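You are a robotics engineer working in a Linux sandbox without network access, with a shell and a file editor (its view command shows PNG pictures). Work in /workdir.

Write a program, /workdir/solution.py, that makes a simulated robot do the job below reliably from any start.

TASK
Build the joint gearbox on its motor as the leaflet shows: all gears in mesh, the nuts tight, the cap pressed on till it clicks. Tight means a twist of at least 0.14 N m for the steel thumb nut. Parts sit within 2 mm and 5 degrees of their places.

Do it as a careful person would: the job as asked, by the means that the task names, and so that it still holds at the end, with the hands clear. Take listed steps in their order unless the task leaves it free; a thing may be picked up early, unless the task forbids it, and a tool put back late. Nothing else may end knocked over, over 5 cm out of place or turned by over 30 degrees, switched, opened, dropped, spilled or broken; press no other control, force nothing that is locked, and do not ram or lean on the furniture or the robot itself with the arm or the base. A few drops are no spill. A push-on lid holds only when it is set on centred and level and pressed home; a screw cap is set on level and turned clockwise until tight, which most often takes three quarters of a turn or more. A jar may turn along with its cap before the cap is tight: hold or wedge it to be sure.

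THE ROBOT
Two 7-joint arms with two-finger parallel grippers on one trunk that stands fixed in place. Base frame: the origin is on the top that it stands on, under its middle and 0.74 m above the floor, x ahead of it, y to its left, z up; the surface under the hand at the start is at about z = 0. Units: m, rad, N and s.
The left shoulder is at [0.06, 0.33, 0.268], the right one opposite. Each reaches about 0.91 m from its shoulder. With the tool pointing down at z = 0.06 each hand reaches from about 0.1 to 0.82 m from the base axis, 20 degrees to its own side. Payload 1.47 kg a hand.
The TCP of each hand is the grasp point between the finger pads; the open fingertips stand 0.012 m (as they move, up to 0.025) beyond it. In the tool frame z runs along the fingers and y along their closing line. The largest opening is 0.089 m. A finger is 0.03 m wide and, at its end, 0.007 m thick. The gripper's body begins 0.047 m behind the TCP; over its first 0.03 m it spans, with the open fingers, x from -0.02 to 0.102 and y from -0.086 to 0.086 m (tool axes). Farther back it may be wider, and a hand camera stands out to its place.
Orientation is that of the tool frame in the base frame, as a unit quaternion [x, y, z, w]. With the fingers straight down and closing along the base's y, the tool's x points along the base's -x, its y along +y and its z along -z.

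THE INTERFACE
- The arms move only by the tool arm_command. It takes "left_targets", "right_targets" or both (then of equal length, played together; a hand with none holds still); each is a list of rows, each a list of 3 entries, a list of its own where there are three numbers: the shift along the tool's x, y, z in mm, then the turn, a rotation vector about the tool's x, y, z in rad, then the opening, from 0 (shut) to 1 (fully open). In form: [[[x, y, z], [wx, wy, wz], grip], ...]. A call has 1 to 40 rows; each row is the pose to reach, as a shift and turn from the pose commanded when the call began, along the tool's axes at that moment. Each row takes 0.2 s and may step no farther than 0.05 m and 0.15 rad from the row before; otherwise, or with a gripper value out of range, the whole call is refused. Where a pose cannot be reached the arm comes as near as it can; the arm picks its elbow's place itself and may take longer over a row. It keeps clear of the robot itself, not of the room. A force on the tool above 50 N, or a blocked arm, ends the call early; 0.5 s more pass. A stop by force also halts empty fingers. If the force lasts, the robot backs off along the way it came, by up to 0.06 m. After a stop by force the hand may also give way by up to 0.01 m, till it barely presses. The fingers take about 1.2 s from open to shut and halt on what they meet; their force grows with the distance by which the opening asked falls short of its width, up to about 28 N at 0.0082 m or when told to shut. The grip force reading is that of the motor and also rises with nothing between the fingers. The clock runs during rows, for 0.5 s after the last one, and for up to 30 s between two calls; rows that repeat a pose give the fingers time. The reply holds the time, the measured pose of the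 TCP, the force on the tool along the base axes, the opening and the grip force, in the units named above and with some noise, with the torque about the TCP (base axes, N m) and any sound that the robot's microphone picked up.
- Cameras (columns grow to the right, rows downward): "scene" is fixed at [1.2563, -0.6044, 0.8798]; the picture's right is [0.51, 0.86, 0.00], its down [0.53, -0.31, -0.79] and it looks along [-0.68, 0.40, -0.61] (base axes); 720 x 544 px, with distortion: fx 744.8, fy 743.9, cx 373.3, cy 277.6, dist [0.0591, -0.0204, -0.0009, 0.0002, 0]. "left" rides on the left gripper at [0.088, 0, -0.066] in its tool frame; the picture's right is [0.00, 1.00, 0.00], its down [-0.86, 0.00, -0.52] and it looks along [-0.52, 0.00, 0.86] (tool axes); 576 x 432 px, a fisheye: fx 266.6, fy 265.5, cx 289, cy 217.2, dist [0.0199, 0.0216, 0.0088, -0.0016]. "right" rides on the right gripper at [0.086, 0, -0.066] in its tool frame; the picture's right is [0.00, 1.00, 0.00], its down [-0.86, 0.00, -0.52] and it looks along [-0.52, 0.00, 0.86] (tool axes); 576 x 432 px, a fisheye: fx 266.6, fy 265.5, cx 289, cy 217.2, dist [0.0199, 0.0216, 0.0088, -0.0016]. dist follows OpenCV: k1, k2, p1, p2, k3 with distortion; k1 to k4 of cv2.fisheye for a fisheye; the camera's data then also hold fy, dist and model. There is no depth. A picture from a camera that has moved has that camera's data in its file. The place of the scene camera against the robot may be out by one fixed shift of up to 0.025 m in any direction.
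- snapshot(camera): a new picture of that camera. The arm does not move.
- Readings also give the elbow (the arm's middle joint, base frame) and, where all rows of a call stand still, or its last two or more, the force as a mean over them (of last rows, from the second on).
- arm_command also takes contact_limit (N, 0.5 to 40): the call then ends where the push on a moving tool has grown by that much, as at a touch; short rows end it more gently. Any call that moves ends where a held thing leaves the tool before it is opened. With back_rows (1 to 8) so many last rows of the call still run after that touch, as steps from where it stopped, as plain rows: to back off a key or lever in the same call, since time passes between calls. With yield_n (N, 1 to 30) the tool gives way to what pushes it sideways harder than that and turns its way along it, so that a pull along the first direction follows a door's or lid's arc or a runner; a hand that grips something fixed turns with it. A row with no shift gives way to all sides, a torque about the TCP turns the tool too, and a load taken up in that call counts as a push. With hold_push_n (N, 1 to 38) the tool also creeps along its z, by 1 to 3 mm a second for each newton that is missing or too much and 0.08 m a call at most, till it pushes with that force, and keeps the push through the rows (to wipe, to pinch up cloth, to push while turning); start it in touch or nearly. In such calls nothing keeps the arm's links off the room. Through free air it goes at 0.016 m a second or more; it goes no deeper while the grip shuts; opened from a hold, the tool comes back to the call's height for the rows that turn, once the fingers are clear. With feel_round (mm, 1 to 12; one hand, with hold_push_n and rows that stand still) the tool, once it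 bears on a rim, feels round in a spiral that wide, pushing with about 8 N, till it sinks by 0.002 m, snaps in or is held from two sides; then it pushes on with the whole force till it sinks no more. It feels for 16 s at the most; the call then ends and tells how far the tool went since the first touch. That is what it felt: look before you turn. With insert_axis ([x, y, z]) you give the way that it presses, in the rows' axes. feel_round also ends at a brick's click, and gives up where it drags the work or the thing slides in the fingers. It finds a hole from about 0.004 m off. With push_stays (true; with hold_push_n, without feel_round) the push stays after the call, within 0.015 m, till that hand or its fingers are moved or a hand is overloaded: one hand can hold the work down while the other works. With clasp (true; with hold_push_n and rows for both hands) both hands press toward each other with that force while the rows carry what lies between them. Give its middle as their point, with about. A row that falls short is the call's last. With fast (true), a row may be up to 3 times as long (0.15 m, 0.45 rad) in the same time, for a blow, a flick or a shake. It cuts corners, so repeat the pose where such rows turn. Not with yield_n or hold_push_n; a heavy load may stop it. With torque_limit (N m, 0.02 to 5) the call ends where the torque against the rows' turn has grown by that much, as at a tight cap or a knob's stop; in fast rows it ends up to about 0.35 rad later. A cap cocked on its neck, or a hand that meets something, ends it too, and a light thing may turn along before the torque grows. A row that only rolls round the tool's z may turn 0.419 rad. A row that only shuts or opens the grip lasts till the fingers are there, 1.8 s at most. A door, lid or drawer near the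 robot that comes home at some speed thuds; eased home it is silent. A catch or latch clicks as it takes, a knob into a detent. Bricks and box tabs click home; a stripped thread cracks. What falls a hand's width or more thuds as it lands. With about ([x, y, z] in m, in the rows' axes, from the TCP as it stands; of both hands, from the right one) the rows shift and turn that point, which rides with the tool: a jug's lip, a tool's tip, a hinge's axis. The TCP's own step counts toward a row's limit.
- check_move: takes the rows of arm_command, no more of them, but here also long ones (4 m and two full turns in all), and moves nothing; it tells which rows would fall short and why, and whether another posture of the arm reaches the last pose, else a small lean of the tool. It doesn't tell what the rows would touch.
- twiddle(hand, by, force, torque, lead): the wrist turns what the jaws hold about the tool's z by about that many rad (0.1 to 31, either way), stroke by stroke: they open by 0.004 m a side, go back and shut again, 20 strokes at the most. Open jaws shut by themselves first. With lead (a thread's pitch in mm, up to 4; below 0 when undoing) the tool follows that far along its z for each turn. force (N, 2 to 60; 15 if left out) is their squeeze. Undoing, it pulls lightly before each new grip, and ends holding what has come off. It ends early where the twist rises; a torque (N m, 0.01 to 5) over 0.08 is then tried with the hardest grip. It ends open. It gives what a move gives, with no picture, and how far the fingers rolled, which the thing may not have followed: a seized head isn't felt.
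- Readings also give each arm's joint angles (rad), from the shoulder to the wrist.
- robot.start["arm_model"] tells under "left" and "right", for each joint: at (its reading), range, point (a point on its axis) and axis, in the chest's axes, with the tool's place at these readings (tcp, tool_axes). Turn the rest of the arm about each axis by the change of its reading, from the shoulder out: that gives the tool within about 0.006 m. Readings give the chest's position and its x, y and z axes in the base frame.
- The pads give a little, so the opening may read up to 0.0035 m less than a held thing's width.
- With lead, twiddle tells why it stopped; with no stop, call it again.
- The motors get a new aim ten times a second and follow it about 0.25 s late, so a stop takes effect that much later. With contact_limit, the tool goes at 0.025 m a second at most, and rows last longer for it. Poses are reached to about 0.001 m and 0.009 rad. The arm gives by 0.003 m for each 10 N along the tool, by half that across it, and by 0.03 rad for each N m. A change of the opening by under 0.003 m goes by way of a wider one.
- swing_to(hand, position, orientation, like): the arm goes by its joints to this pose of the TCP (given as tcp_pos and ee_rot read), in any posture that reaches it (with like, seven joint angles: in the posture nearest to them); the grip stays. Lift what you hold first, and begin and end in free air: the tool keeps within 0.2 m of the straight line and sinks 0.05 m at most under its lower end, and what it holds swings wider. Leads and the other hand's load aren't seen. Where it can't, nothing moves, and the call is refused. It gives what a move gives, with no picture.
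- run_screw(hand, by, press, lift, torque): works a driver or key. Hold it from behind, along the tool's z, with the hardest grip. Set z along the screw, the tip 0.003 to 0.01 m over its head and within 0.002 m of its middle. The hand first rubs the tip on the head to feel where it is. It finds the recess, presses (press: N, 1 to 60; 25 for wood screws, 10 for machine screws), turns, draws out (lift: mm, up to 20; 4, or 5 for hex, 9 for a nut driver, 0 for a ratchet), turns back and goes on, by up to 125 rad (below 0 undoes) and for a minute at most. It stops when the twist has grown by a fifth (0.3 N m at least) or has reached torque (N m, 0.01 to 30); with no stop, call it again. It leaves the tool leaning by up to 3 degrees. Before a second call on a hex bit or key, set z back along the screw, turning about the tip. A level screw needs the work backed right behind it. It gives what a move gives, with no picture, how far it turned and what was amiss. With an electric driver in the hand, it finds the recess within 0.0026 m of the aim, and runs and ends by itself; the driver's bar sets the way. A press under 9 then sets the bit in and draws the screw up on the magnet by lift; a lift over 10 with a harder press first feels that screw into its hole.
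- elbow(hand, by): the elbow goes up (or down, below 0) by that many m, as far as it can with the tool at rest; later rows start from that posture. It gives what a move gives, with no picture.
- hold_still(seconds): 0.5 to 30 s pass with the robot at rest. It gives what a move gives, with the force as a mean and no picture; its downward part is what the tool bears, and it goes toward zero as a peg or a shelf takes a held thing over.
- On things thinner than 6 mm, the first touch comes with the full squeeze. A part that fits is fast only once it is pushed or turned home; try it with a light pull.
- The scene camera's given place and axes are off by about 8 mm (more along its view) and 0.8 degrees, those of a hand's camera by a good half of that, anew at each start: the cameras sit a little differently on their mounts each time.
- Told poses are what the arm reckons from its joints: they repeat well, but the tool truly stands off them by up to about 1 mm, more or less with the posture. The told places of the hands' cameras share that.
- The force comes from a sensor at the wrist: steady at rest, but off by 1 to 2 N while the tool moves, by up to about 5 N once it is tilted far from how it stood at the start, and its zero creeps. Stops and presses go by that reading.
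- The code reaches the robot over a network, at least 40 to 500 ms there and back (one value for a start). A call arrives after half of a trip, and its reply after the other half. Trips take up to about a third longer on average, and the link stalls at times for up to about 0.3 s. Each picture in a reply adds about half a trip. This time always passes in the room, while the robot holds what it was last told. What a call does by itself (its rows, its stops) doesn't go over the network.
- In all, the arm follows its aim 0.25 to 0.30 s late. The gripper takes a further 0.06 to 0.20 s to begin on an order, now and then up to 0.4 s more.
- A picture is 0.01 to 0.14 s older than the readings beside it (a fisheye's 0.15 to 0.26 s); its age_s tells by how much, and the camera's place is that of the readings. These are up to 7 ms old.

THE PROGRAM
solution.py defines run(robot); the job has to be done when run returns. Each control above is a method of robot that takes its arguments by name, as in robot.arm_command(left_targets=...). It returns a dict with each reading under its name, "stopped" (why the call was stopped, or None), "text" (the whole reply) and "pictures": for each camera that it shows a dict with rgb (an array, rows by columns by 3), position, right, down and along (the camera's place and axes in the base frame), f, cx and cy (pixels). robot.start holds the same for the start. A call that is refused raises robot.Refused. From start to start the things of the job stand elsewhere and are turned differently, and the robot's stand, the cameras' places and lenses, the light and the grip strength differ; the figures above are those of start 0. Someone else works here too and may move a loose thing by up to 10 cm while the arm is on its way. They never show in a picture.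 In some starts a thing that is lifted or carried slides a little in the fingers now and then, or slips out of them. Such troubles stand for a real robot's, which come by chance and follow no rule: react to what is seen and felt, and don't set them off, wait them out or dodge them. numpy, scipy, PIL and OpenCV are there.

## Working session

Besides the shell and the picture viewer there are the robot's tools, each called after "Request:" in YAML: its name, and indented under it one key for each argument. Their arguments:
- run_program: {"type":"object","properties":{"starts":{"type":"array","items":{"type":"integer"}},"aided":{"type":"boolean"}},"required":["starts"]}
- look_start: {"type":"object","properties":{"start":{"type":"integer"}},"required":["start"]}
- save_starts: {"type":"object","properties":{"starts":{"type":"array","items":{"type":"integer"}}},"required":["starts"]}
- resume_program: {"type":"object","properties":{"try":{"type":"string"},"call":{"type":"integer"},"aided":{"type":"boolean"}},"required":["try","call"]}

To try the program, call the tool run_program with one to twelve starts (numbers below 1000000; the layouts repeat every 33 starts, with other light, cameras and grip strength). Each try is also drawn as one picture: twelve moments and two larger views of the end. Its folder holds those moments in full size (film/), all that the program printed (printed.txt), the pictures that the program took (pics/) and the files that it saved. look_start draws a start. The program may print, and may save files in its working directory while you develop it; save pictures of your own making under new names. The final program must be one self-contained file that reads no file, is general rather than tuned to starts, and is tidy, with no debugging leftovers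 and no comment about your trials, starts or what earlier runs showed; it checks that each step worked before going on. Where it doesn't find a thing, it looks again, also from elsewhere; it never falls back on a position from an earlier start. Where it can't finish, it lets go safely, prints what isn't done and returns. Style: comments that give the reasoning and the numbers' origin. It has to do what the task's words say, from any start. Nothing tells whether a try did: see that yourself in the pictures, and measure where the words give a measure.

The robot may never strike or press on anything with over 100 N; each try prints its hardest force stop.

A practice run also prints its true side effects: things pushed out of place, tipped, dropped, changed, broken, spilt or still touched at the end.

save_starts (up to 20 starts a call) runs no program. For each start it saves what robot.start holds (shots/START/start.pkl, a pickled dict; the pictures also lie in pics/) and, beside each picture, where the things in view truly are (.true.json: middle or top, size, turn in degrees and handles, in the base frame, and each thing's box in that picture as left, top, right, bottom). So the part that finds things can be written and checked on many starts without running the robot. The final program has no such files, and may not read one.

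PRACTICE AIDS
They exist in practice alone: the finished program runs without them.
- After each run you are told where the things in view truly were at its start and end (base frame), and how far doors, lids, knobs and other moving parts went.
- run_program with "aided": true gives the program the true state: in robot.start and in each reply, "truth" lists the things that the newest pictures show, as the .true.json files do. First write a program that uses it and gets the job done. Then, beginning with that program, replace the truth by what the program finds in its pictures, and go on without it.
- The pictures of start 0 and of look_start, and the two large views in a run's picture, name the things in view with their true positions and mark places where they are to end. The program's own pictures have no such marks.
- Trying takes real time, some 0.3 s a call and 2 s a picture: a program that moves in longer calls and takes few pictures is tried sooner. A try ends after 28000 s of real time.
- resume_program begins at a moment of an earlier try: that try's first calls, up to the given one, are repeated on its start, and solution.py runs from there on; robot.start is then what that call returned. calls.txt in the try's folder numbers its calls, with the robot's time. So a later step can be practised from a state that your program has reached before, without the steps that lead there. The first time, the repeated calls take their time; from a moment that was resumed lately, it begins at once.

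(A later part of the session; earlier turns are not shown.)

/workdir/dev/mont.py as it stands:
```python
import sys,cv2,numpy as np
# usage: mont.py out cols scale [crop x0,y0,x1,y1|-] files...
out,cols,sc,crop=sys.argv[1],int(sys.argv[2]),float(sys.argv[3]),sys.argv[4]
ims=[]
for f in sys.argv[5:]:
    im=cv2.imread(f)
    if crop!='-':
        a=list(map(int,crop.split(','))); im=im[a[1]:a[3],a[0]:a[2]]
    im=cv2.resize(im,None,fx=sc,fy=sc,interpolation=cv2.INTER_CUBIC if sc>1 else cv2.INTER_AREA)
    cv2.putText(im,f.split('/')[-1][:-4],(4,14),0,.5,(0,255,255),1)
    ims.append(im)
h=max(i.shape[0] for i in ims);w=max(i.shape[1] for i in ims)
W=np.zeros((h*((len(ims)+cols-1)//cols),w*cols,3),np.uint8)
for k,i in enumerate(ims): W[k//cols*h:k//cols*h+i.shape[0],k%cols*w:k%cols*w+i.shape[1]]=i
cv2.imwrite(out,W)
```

Request:
run_program:
  starts: [0]

```text
start 0: the program ran to its end; ended at 162 s after 110 calls; force stops 0; side effects: none; picture: runs/007_start0/film.png
truly, at the start (base frame, m): ring gear middle [0.192, 0.06, 0.009], turned 19.0 degrees; planet gear middle [0.207, -0.22, 0.012], turned -96.0 degrees; planet gear middle [0.275, -0.174, 0.012], turned 0.0 degrees; planet gear middle [0.5, -0.108, 0.012], turned -27.0 degrees; sun gear middle [0.376, -0.124, 0.012], turned -125.0 degrees; carrier plate middle [0.594, 0.153, 0.017], turned 5.0 degrees; steel thumb nut middle [0.739, -0.086, 0.007], turned 159.0 degrees; steel thumb nut middle [0.682, -0.043, 0.007], turned -137.0 degrees; steel thumb nut middle [0.612, -0.093, 0.007], turned 81.0 degrees; shaft cap middle [0.574, -0.02, 0.011], turned -105.0 degrees; joint motor middle [0.43, 0.03, 0.047], turned 0.0 degrees; gearbox leaflet middle [0.432, 0.339, 0.133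], turned -5.0 degrees; round wooden block middle [0.595, 0.146, 0.007], turned -97.0 degrees
truly, at the end (base frame, m): ring gear middle [0.192, 0.06, 0.009], turned 19.0 degrees; planet gear middle [0.207, -0.22, 0.012], turned -96.0 degrees; planet gear middle [0.275, -0.174, 0.012], turned 0.0 degrees; planet gear middle [0.5, -0.108, 0.012], turned -27.0 degrees; sun gear middle [0.376, -0.124, 0.012], turned -125.0 degrees; carrier plate middle [0.594, 0.153, 0.017], turned 5.0 degrees; steel thumb nut middle [0.719, -0.029, 0.007], turned 169.0 degrees; steel thumb nut middle [0.682, -0.043, 0.007], turned -137.0 degrees; steel thumb nut middle [0.612, -0.093, 0.007], turned 81.0 degrees; shaft cap middle [0.574, -0.02, 0.011], turned -105.0 degrees; joint motor middle [0.43, 0.03, 0.047], turned 0.0 degrees; gearbox leaflet middle [0.432, 0.339, 0.133], turned -5.0 degrees; round wooden block middle [0.595, 0.146, 0.007], turned -97.0 degrees
9 F [-0.1, 0.0, 0.0] w 0.0
go right [ 0.65 -0.3   0.15] err [ 0.3 -1.2 -2.2] [-0.002  0.006 -0.002] None t 131.6 F [-0.3, 0.1, 0.0] w 0.0
go right [ 0.65  -0.3    0.032] err [ 0.3  0.2 -0.2] [ 0.002 -0.004  0.   ] None t 133.1 F [-0.2, 0.0, 0.0] w 0.0
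go right [ 0.65 -0.3   0.  ] err [ 0.5  0.6 24.6] [ 0.002 -0.004 -0.002] stopped in row 6 (right hand): the force on the tool changed by as much as was asked; the commanded pose now lies on the row's line, as far along as the tool got t 135.1 F [-0.4, 0.0, 0.7] w 0.0
TOUCH [0.65, -0.3] [0.6505, -0.2994, 0.0246] [-0.4, 0.0, 0.7]
go right [ 0.6505 -0.2994  0.15  ] err [ 0.1 -0.5 -0.3] [-0.    -0.     0.002] None t 136.6 F [0.1, 0.2, -0.5] w 0.0
go right [ 0.3  -0.05  0.15] err [0.1 1.2 1. ] [ 0.    -0.004  0.   ] None t 139.5 F [-0.4, 0.0, 0.5] w 0.0
go right [ 0.3   -0.05   0.032] err [ 0.  -0.8 -0.2] [-0.006  0.008 -0.004] None t 140.8 F [-0.1, 0.0, 0.2] w 0.0
go right [ 0.3  -0.05  0.  ] err [-0.2 -0.4 24.6] [-0.002  0.006 -0.004] stopped in row 6 (right hand): the force on the tool changed by as much as was asked; the commanded pose now lies on the row's line, as far along as the tool got t 142.7 F [-0.6, -0.3, 0.3] w 0.0
TOUCH [0.3, -0.05] [0.2998, -0.0504, 0.0246] [-0.6, -0.3, 0.3]
go right [ 0.2998 -0.0504  0.15  ] err [-0.6 -0.8 -0.2] [ 0.004 -0.002 -0.   ] None t 144.2 F [-0.4, 0.4, 0.3] w 0.0
go right [ 0.15 -0.1   0.15] err [ 0.1 -0.4 -0.1] [-0.004 -0.002  0.006] None t 145.7 F [-0.1, -0.1, -0.1] w 0.0
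go right [ 0.15  -0.1    0.032] err [0.2 0.6 0. ] [-0.004  0.006 -0.006] None t 147.5 F [0.3, 0.3, 0.2] w 0.0
go right [ 0.15 -0.1   0.  ] err [-0.2  0.7 24.4] [ 0.     0.004 -0.006] stopped in row 6 (right hand): the force on the tool changed by as much as was asked; the commanded pose now lies on the row's line, as far along as the tool got t 149.5 F [-0.5, -0.2, 0.6] w 0.0
TOUCH [0.15, -0.1] [0.1498, -0.0993, 0.0244] [-0.5, -0.2, 0.6]
go right [ 0.2 -0.1  0.2] err [-0.7 -0.3  0. ] [ 0.008 -0.002  0.006] None t 151.2 F [0.0, -0.1, -0.1] w 0.0888
go right [ 0.2  -0.05  0.25] err [0.7 0.2 0.1] [-0.0084 -0.0031 -0.0043] None t 154.1 F [-0.2, -0.2, 0.1] w 0.0888
go right [ 0.2  -0.    0.25] err [ 0.   0.  -0.3] [0.004  0.0001 0.0044] None t 157.6 F [-0.2, -0.3, -0.1] w 0.0888
go right [ 0.2  -0.    0.12] err [-0.7 -0.9  0.1] [-0.002   0.002  -0.0036] None t 159.9 F [-0.4, 0.0, 0.0] w 0.0888
go right [ 0.2  -0.    0.25] err [0.  0.2 0.4] [ 0.008  -0.0018  0.0044] None t 162.1 F [-0.2, -0.1, 0.0] w 0.0888
```

```bash
cd /workdir; head -3 runs/007_start0/printed.txt | cut -c1-600; grep TOUCH runs/007_start0/printed.txt; python3 - <<'E'
import pickle
L=pickle.load(open('runs/007_start0/log.pkl','rb'))
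for i,(tag,c,o,last) in enumerate(L): print(i,tag,last[c+'_joint angles'],last[c+'_tcp_pos'],o['pictures'][c]['position'])
E
ls runs/007_start0/pics | grep png | tr '\n' ' '; ls runs/007_start0/film
python3 dev/mont.py pics/a.png 3 1 - runs/007_start0/film/0[01]_*.png shots/{13,15,18,19,21,25,31}/pics/000_scene.png
```

```text
go left [0.25 0.25 0.35] err [ 108.9 -117.1  -37.3] [ 0.006  0.002 -0.006] stopped in row 2 (left hand): the arm was blocked (forearm on something outside); the commanded pose is now the measured one t 1.8 F [0.0, -0.1, 0.3] w 0.0888
go right [0.43 0.03 0.25] err [0.5 0.9 0. ] [-0.004 -0.002  0.   ] None t 4.1 F [-0.3, 0.2, 0.0] w 0.0888
go right [0.43 0.03 0.15] err [-1.1  0.  -0.2] [ 0.    -0.002  0.   ] None t 6.5 F [-0.1, -0.1, 0.1] w 0.0888
TOUCH 0.25 [0.4203, -0.3002, 0.0253] [-0.4, 0.0, 0.5] 0.0224
TOUCH 0 [0.4202, -0.2995, 0.0247] [-0.7, 0.0, 0.6] 0.0
TOUCH [0.32, -0.3] [0.3194, -0.2995, 0.0247] [-0.6, 0.1, 0.4]
TOUCH [0.65, -0.3] [0.6505, -0.2994, 0.0246] [-0.4, 0.0, 0.7]
TOUCH [0.3, -0.05] [0.2998, -0.0504, 0.0246] [-0.6, -0.3, 0.3]
TOUCH [0.15, -0.1] [0.1498, -0.0993, 0.0244] [-0.5, -0.2, 0.6]
0 motor_axis [1.112, 0.248, -0.36, 1.983, 0.106, 0.929, -2.445] [0.4289, 0.03, 0.1498] [0.3419 0.0296 0.2162]
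1 motor_axis [1.22, 0.264, -0.482, 1.979, 0.157, 0.932, -1.688] [0.4301, 0.0298, 0.1504] [0.3692 0.0908 0.2172]
2 motor_axis [1.281, 0.283, -0.55, 1.965, 0.176, 0.949, -0.892] [0.4306, 0.0297, 0.1496] [0.4334 0.1163 0.2153]
3 motor_axis [1.351, 0.288, -0.623, 1.976, 0.204, 0.939, -0.112] [0.4303, 0.0302, 0.15] [0.4935 0.0879 0.2164]
4 motor_axis [1.337, 0.284, -0.607, 1.974, 0.202, 0.942, 0.581] [0.4298, 0.0301, 0.15] [0.516 0.034 0.216]
5 motor_top [-0.298, 0.445, 1.21, 2.054, -0.508, 0.979, 1.131] [0.4005, 0.0286, 0.1444] [0.486  0.0322 0.2108]
6 motor_top [-0.73, 0.703, 1.52, 2.169, -0.812, 1.096, -0.316] [0.4274, -0.0566, 0.1336] [0.4299 0.0295 0.2001]
7 motor_top [-0.267, 1.054, 1.393, 1.62, -1.052, 1.395, -1.883] [0.5168, 0.0295, 0.1346] [0.4299 0.0295 0.2008]
8 motor_top [-0.248, 0.96, 1.508, 1.471, -0.956, 1.574, -1.936] [0.5162, 0.0301, 0.2337] [0.4295 0.0294 0.2997]
9 motor_side [-0.815, 0.81, 1.667, 2.761, -2.002, 1.002, -1.194] [0.3302, -0.0297, 0.0804] [ 0.2296 -0.0728  0.0761]
10 planet [-1.227, 1.203, 1.894, 2.531, -1.1, 1.454, -1.808] [0.3619, -0.1744, 0.1339] [ 0.2751 -0.1739  0.2006]
11 planet [-1.19, 1.203, 1.653, 2.59, -1.306, 1.302, -1.763] [0.3615, -0.1735, 0.0588] [ 0.2749 -0.1738  0.1251]
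12 planet_obl [-1.325, 1.227, 1.768, 2.84, -1.281, 1.3, -1.632] [0.2757, -0.1749, 0.0594] [ 0.1888 -0.1752  0.1257]
13 sun [-1.529, 0.845, 1.953, 2.583, -0.873, 1.136, -0.531] [0.376, -0.2103, 0.1339] [ 0.3746 -0.1245  0.2001]
14 sun [-1.372, 0.747, 1.646, 2.63, -1.03, 0.909, -0.473] [0.3763, -0.2115, 0.0593] [ 0.3755 -0.1254  0.1255]
15 sun_obl [-0.976, 0.681, 1.513, 2.501, -0.962, 0.871, -0.304] [0.3761, -0.1239, 0.0596] [ 0.3757 -0.038   0.1259]
16 nut [-0.178, 1.222, 1.299, 0.986, -1.134, 1.543, -2.388] [0.6997, -0.0937, 0.1337] [ 0.6126 -0.0941  0.1999]
17 nut [-0.199, 1.302, 1.225, 1.061, -1.164, 1.415, -2.358] [0.6987, -0.0933, 0.0596] [ 0.6118 -0.0933  0.1259]
18 nut_obl [-0.457, 1.196, 1.304, 1.573, -1.185, 1.323, -2.126] [0.612, -0.0927, 0.06] [ 0.5249 -0.0929  0.1262]
19 cap [-0.075, 1.196, 1.272, 1.028, -1.101, 1.529, -2.253] [0.66, -0.0196, 0.134] [ 0.5731 -0.0195  0.2003]
20 cap [-0.101, 1.299, 1.239, 1.1, -1.175, 1.415, -2.227] [0.6612, -0.02, 0.0595] [ 0.5743 -0.0207  0.1257]
21 cap_obl [-0.325, 1.197, 1.307, 1.573, -1.183, 1.325, -1.99] [0.5738, -0.0206, 0.0596] [ 0.4873 -0.021   0.1262]
22 ring [-0.504, 0.932, 1.7, 1.974, -0.934, 1.428, -1.674] [0.3934, 0.0176, 0.1996] [0.3064 0.0171 0.2659]
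23 ring [-0.504, 0.932, 1.7, 1.974, -0.934, 1.428, -1.674] [0.3934, 0.0175, 0.1996] [0.3064 0.0171 0.2659]
24 ring_obl [-0.504, 0.932, 1.7, 1.974, -0.934, 1.428, -1.674] [0.3934, 0.0175, 0.1996] [0.3064 0.0171 0.2659]
25 carrier [0.087, 1.037, 1.044, 1.145, -0.862, 1.384, -0.564] [0.5944, 0.0654, 0.1343] [0.593  0.1514 0.2007]
26 carrier [0.089, 1.121, 0.974, 1.204, -0.897, 1.248, -0.532] [0.5942, 0.0661, 0.059] [0.594  0.1523 0.1255]
27 carrier_obl [0.511, 1.34, 0.885, 0.555, -0.864, 1.44, -0.634] [0.5936, 0.1531, 0.06] [0.5935 0.2391 0.1266]
28 nut_side [-0.99, 1.161, 1.285, 2.189, -1.627, 0.646, -2.662] [0.5676, -0.138, 0.0504] [ 0.4905 -0.214   0.0665]
29 planet_side [-1.258, 1.073, 1.368, 2.56, -1.784, 0.621, -2.473] [0.4539, -0.153, 0.0496] [ 0.3776 -0.2293  0.0667]
30 fingers [-1.477, 0.929, 1.487, 2.534, -1.225, 1.009, -2.213] [0.4202, -0.2991, 0.034] [ 0.3333 -0.2996  0.1003]
31 fingers [-1.473, 0.922, 1.489, 2.534, -1.22, 1.012, -2.21] [0.4195, -0.2995, 0.0344] [ 0.3329 -0.2994  0.1009]
32 pole [-1.401, 0.454, 2.646, 2.361, -0.225, 1.19, 1.326] [0.2, 0.0, 0.2497] [0.2857 0.0034 0.316 ]
33 pole [-1.367, 0.246, 2.529, 2.592, -0.202, 0.764, 1.288] [0.1993, -0.0009, 0.1201] [0.2853 0.0023 0.1865]
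000_left.png 000_right.png 000_scene.png 005_right.png 007_right.png 010_right.png 012_right.png 015_right.png 017_right.png 020_right.png 022_right.png 025_right.png 028_right.png 033_right.png 036_right.png 038_right.png 043_right.png 045_right.png 048_right.png 053_right.png 055_right.png 058_right.png 063_right.png 065_right.png 067_right.png 072_right.png 074_right.png 077_right.png 082_right.png 084_right.png 086_right.png 093_right.png 098_right.png 102_right.png 105_right.png 131_right.png 133_right.png 00_0s.png
01_12s.png
02_29s.png
03_41s.png
04_54s.png
05_65s.png
06_82s.png
07_94s.png
08_106s.png
09_121s.png
10_144s.png
11_162s.png
```

View /workdir/pics/a.png

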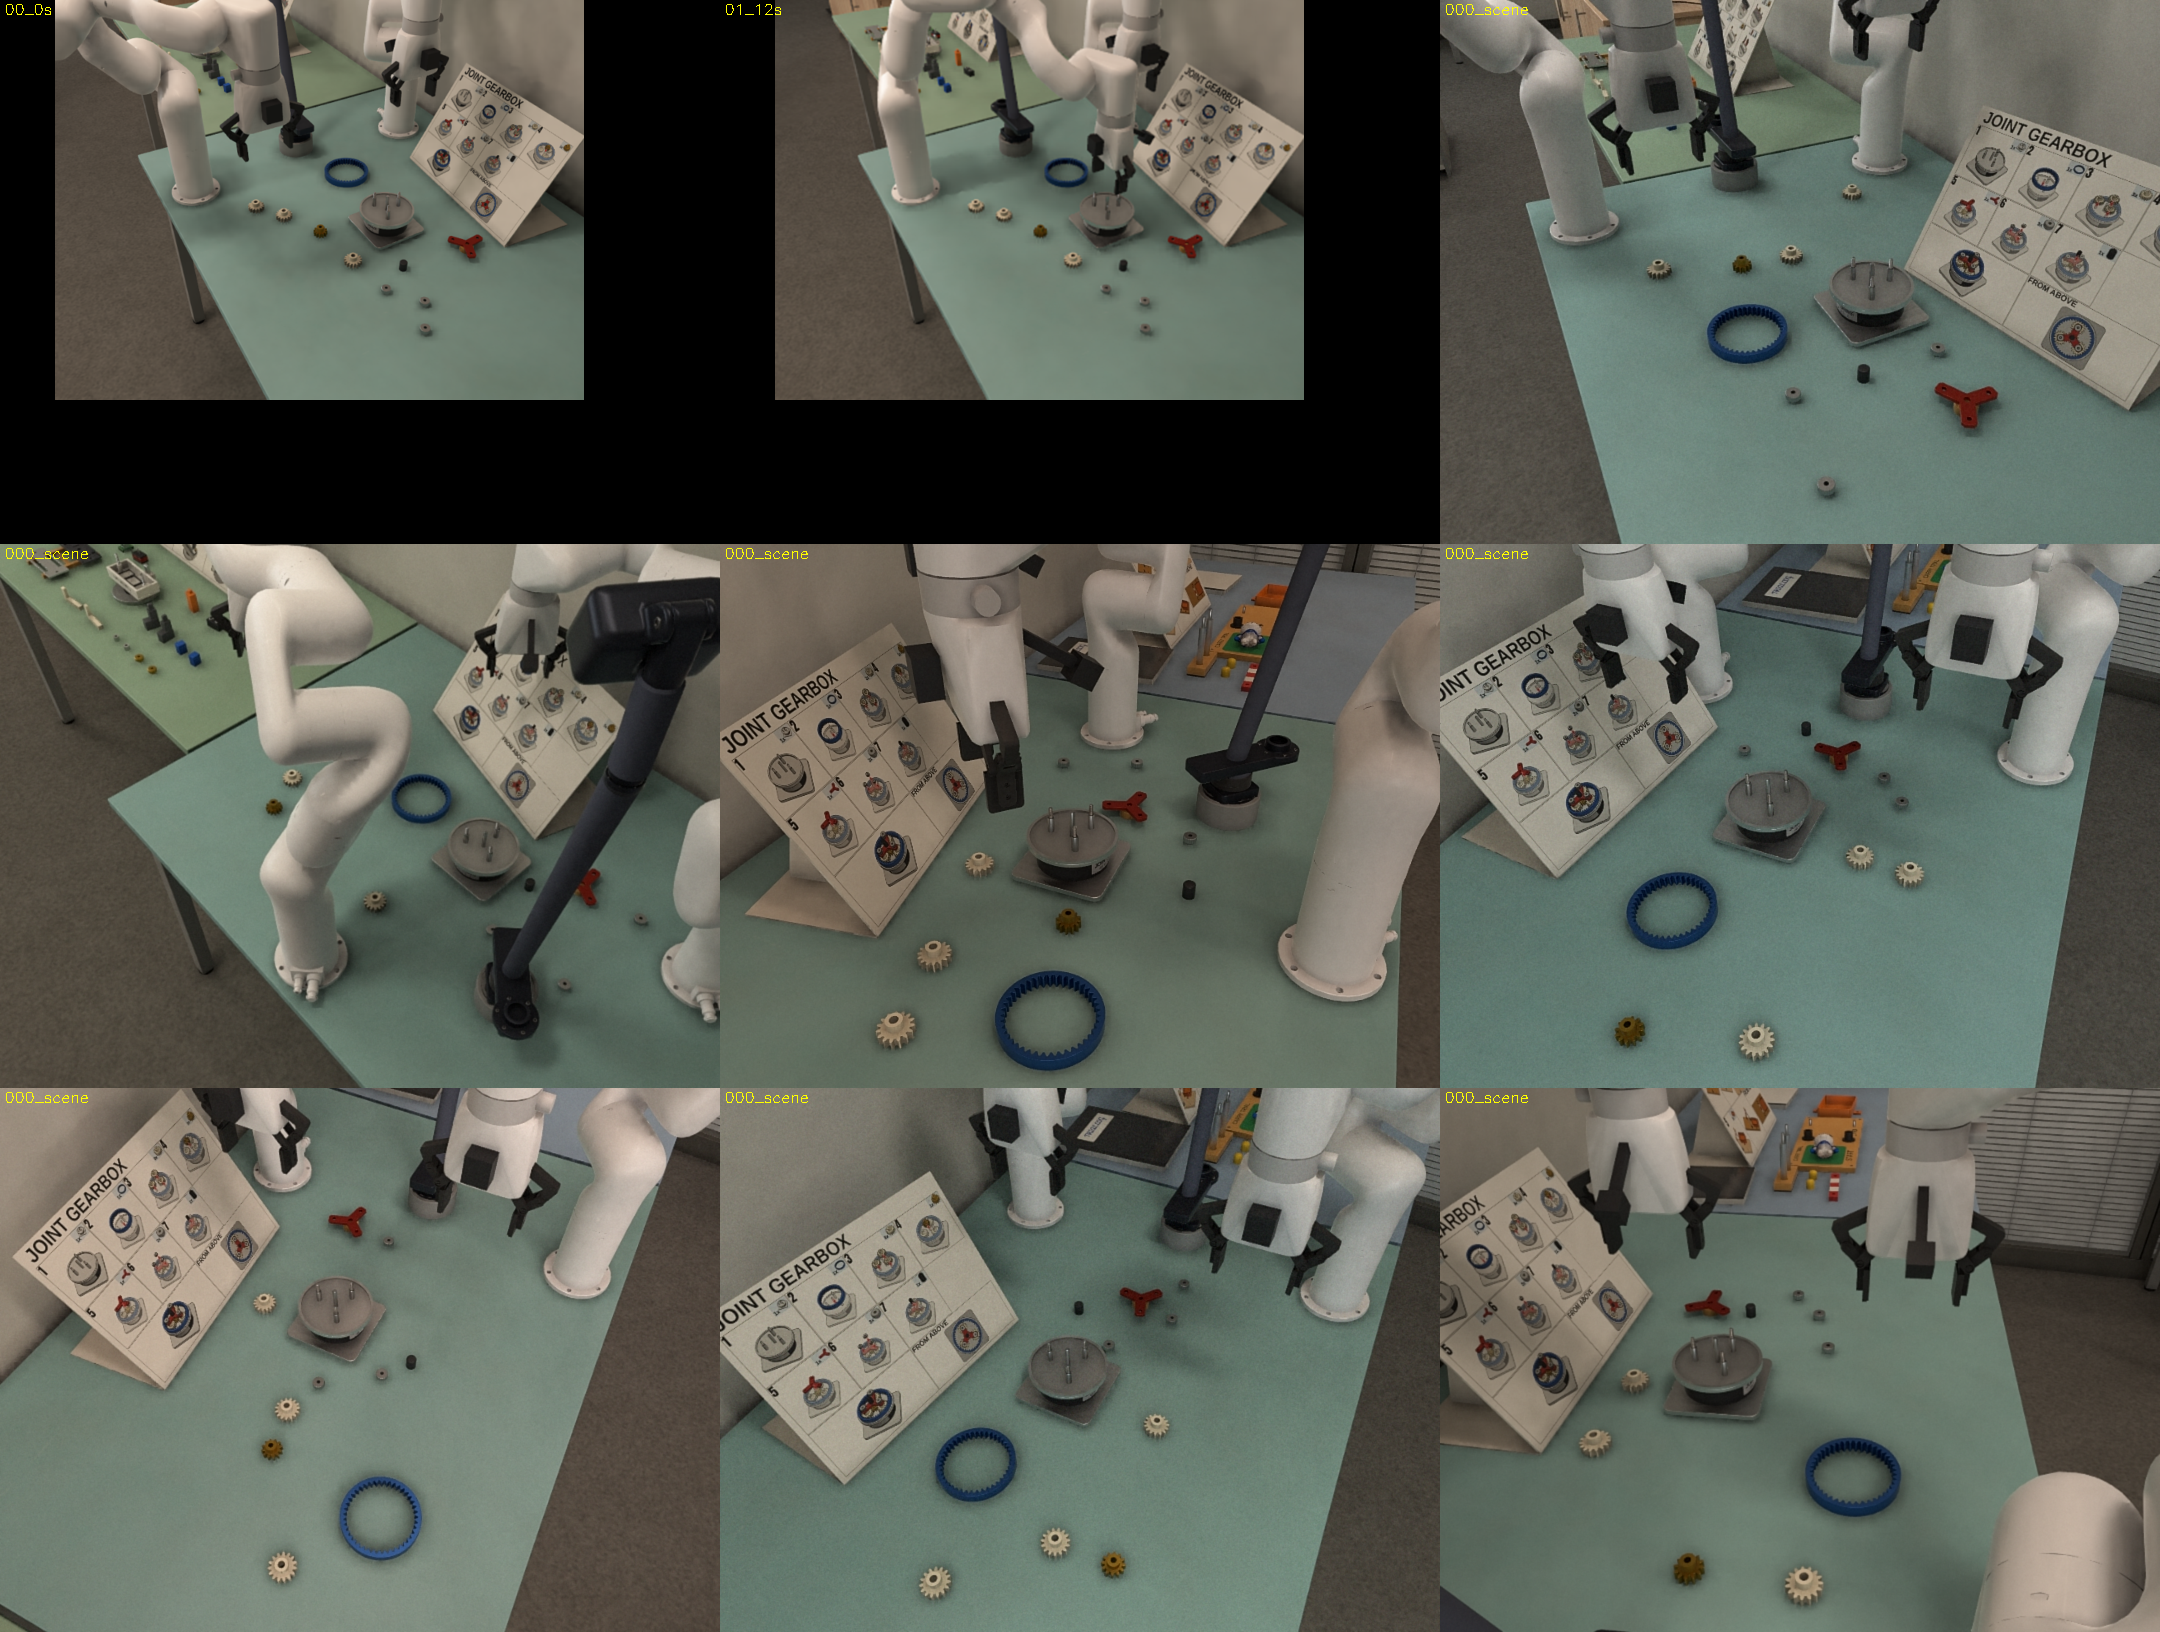

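```bash
cd /workdir; cat > dev/lib0.py <<'E'
import numpy as np, cv2, pickle, json
from scipy.spatial.transform import Rotation as Rot
from scipy.optimize import least_squares
from scipy import ndimage as ndi
np.set_printoptions(precision=4,suppress=True,linewidth=170)
class Cam:
    def __init__(s,p,d=None):
        s.rgb=p['rgb']; s.p=np.array(p['position'],float); R=np.c_[p['right'],p['down'],p['along']]
        u,_,v=np.linalg.svd(R); s.R=u@v; s.p0=s.p.copy(); s.R0=s.R.copy()
        s.f=np.array([p['f'],p['fy']]); s.c=np.array([p['cx'],p['cy']]); s.k=np.array(p['dist']); s.fish=p['model']=='fisheye'
        if d is not None: s.fix(d)
    def fix(s,d):
        s.p=s.p0+s.R0@d[:3]; s.R=s.R0@Rot.from_rotvec(d[3:6]).as_matrix(); return s
    def proj(s,X):
        Y=(np.asarray(X)-s.p)@s.R
        if s.fish:
            r=np.hypot(Y[...,0],Y[...,1])+1e-12; t=np.arctan2(r,Y[...,2]); t2=t*t; k=s.k
            return Y[...,:2]*(t*(1+t2*(k[0]+t2*(k[1]+t2*(k[2]+t2*k[3]))))/r)[...,None]*s.f+s.c
        x=Y[...,0]/Y[...,2];y=Y[...,1]/Y[...,2];r2=np.minimum(x*x+y*y,1.5);k=s.k;g=1+r2*(k[0]+r2*(k[1]+r2*k[4]))
        return np.stack([x*g+2*k[2]*x*y+k[3]*(r2+2*x*x),y*g+k[2]*(r2+2*y*y)+2*k[3]*x*y],-1)*s.f+s.c
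    def ray(s,uv):
        m=(np.asarray(uv,float)-s.c)/s.f; k=s.k
        if s.fish:
            rd=np.linalg.norm(m,axis=-1)+1e-12; t=rd.copy()
            for _ in range(10): t2=t*t; t=rd/(1+t2*(k[0]+t2*(k[1]+t2*(k[2]+t2*k[3]))))
            return np.concatenate([m*(np.sin(t)/rd)[...,None],np.cos(t)[...,None]],-1)@s.R.T
        n=m.copy()
        for _ in range(10): r2=(n*n).sum(-1,keepdims=True); n=m/(1+r2*(k[0]+r2*k[1]))
        d=np.concatenate([n,np.ones_like(n[...,:1])],-1); return (d/np.linalg.norm(d,axis=-1,keepdims=True))@s.R.T
    def hit(s,uv,z):
        d=s.ray(uv); return s.p+d*((z-s.p[2])/d[...,2])[...,None]
    def ortho(s,c,z,half,res):
        g=np.arange(-half,half+res/2,res); X,Y=np.meshgrid(c[0]+g,c[1]-g)
        uv=s.proj(np.stack([X,Y,np.full_like(X,z)],-1)).astype(np.float32)
        return cv2.remap(s.rgb,uv[...,0],uv[...,1],cv2.INTER_CUBIC)
def loadlog(run):
    return [(tag,Cam(o['pictures'][c]),c,last) for tag,c,o,last in pickle.load(open(f'/workdir/runs/{run}/log.pkl','rb'))]
def save(name,rgb): cv2.imwrite(f'/workdir/pics/{name}.png',np.ascontiguousarray(rgb[...,::-1]))
def grid(ims,cols):
    h=max(i.shape[0] for i in ims);w=max(i.shape[1] for i in ims)
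    W=np.zeros((h*((len(ims)+cols-1)//cols),w*cols,3),np.uint8)
    for k,i in enumerate(ims): W[k//cols*h:k//cols*h+i.shape[0],k%cols*w:k%cols*w+i.shape[1]]=i
    return W
def circ(c,r,z,n=120,a0=0,a1=2*np.pi):
    a=np.linspace(a0,a1,n,endpoint=False); return np.stack([c[0]+r*np.cos(a),c[1]+r*np.sin(a),np.full(n,z)],-1)
def show(cam,curves,box=None,sc=3,gain=1.3):
    if box is None: box=(0,0,cam.rgb.shape[1],cam.rgb.shape[0])
    im=cv2.resize(cam.rgb[box[1]:box[3],box[0]:box[2]],None,fx=sc,fy=sc,interpolation=cv2.INTER_CUBIC)
    im=np.clip(im*gain,0,255).astype(np.uint8)
    for X in curves:
        for u in (cam.proj(X)-box[:2]+.5)*sc-.5:
            if 0<=u[0]<im.shape[1]-1 and 0<=u[1]<im.shape[0]-1: im[int(round(u[1])),int(round(u[0]))]=(255,255,0)
    return im
E
cd dev; python3 - <<'E'
from lib0 import *
L=loadlog('007_start0')
M=(.43,.03)
ims=[]
for i in (0,2,6,9):
    c=L[i][1]; u=c.proj([*M,.05]).astype(int)
    ims.append(show(c,[],(max(0,u[0]-150),max(0,u[1]-130),u[0]+150,u[1]+130),3))
save('a',grid(ims,2))
ims=[]
for i,p in ((28,(.612,-.093)),(29,(.5,-.108))):
    c=L[i][1]; u=c.proj([*p,.01]).astype(int)
    ims.append(show(c,[],(u[0]-55,u[1]-45,u[0]+55,u[1]+45),6))
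ims+= [show(L[i][1],[],(170,150,410,340),2.75,2) for i in (30,31)]+[show(L[i][1],[],None,1.15) for i in (32,33)]
save('b',grid(ims,2))
E
```

```text
(no output)
```

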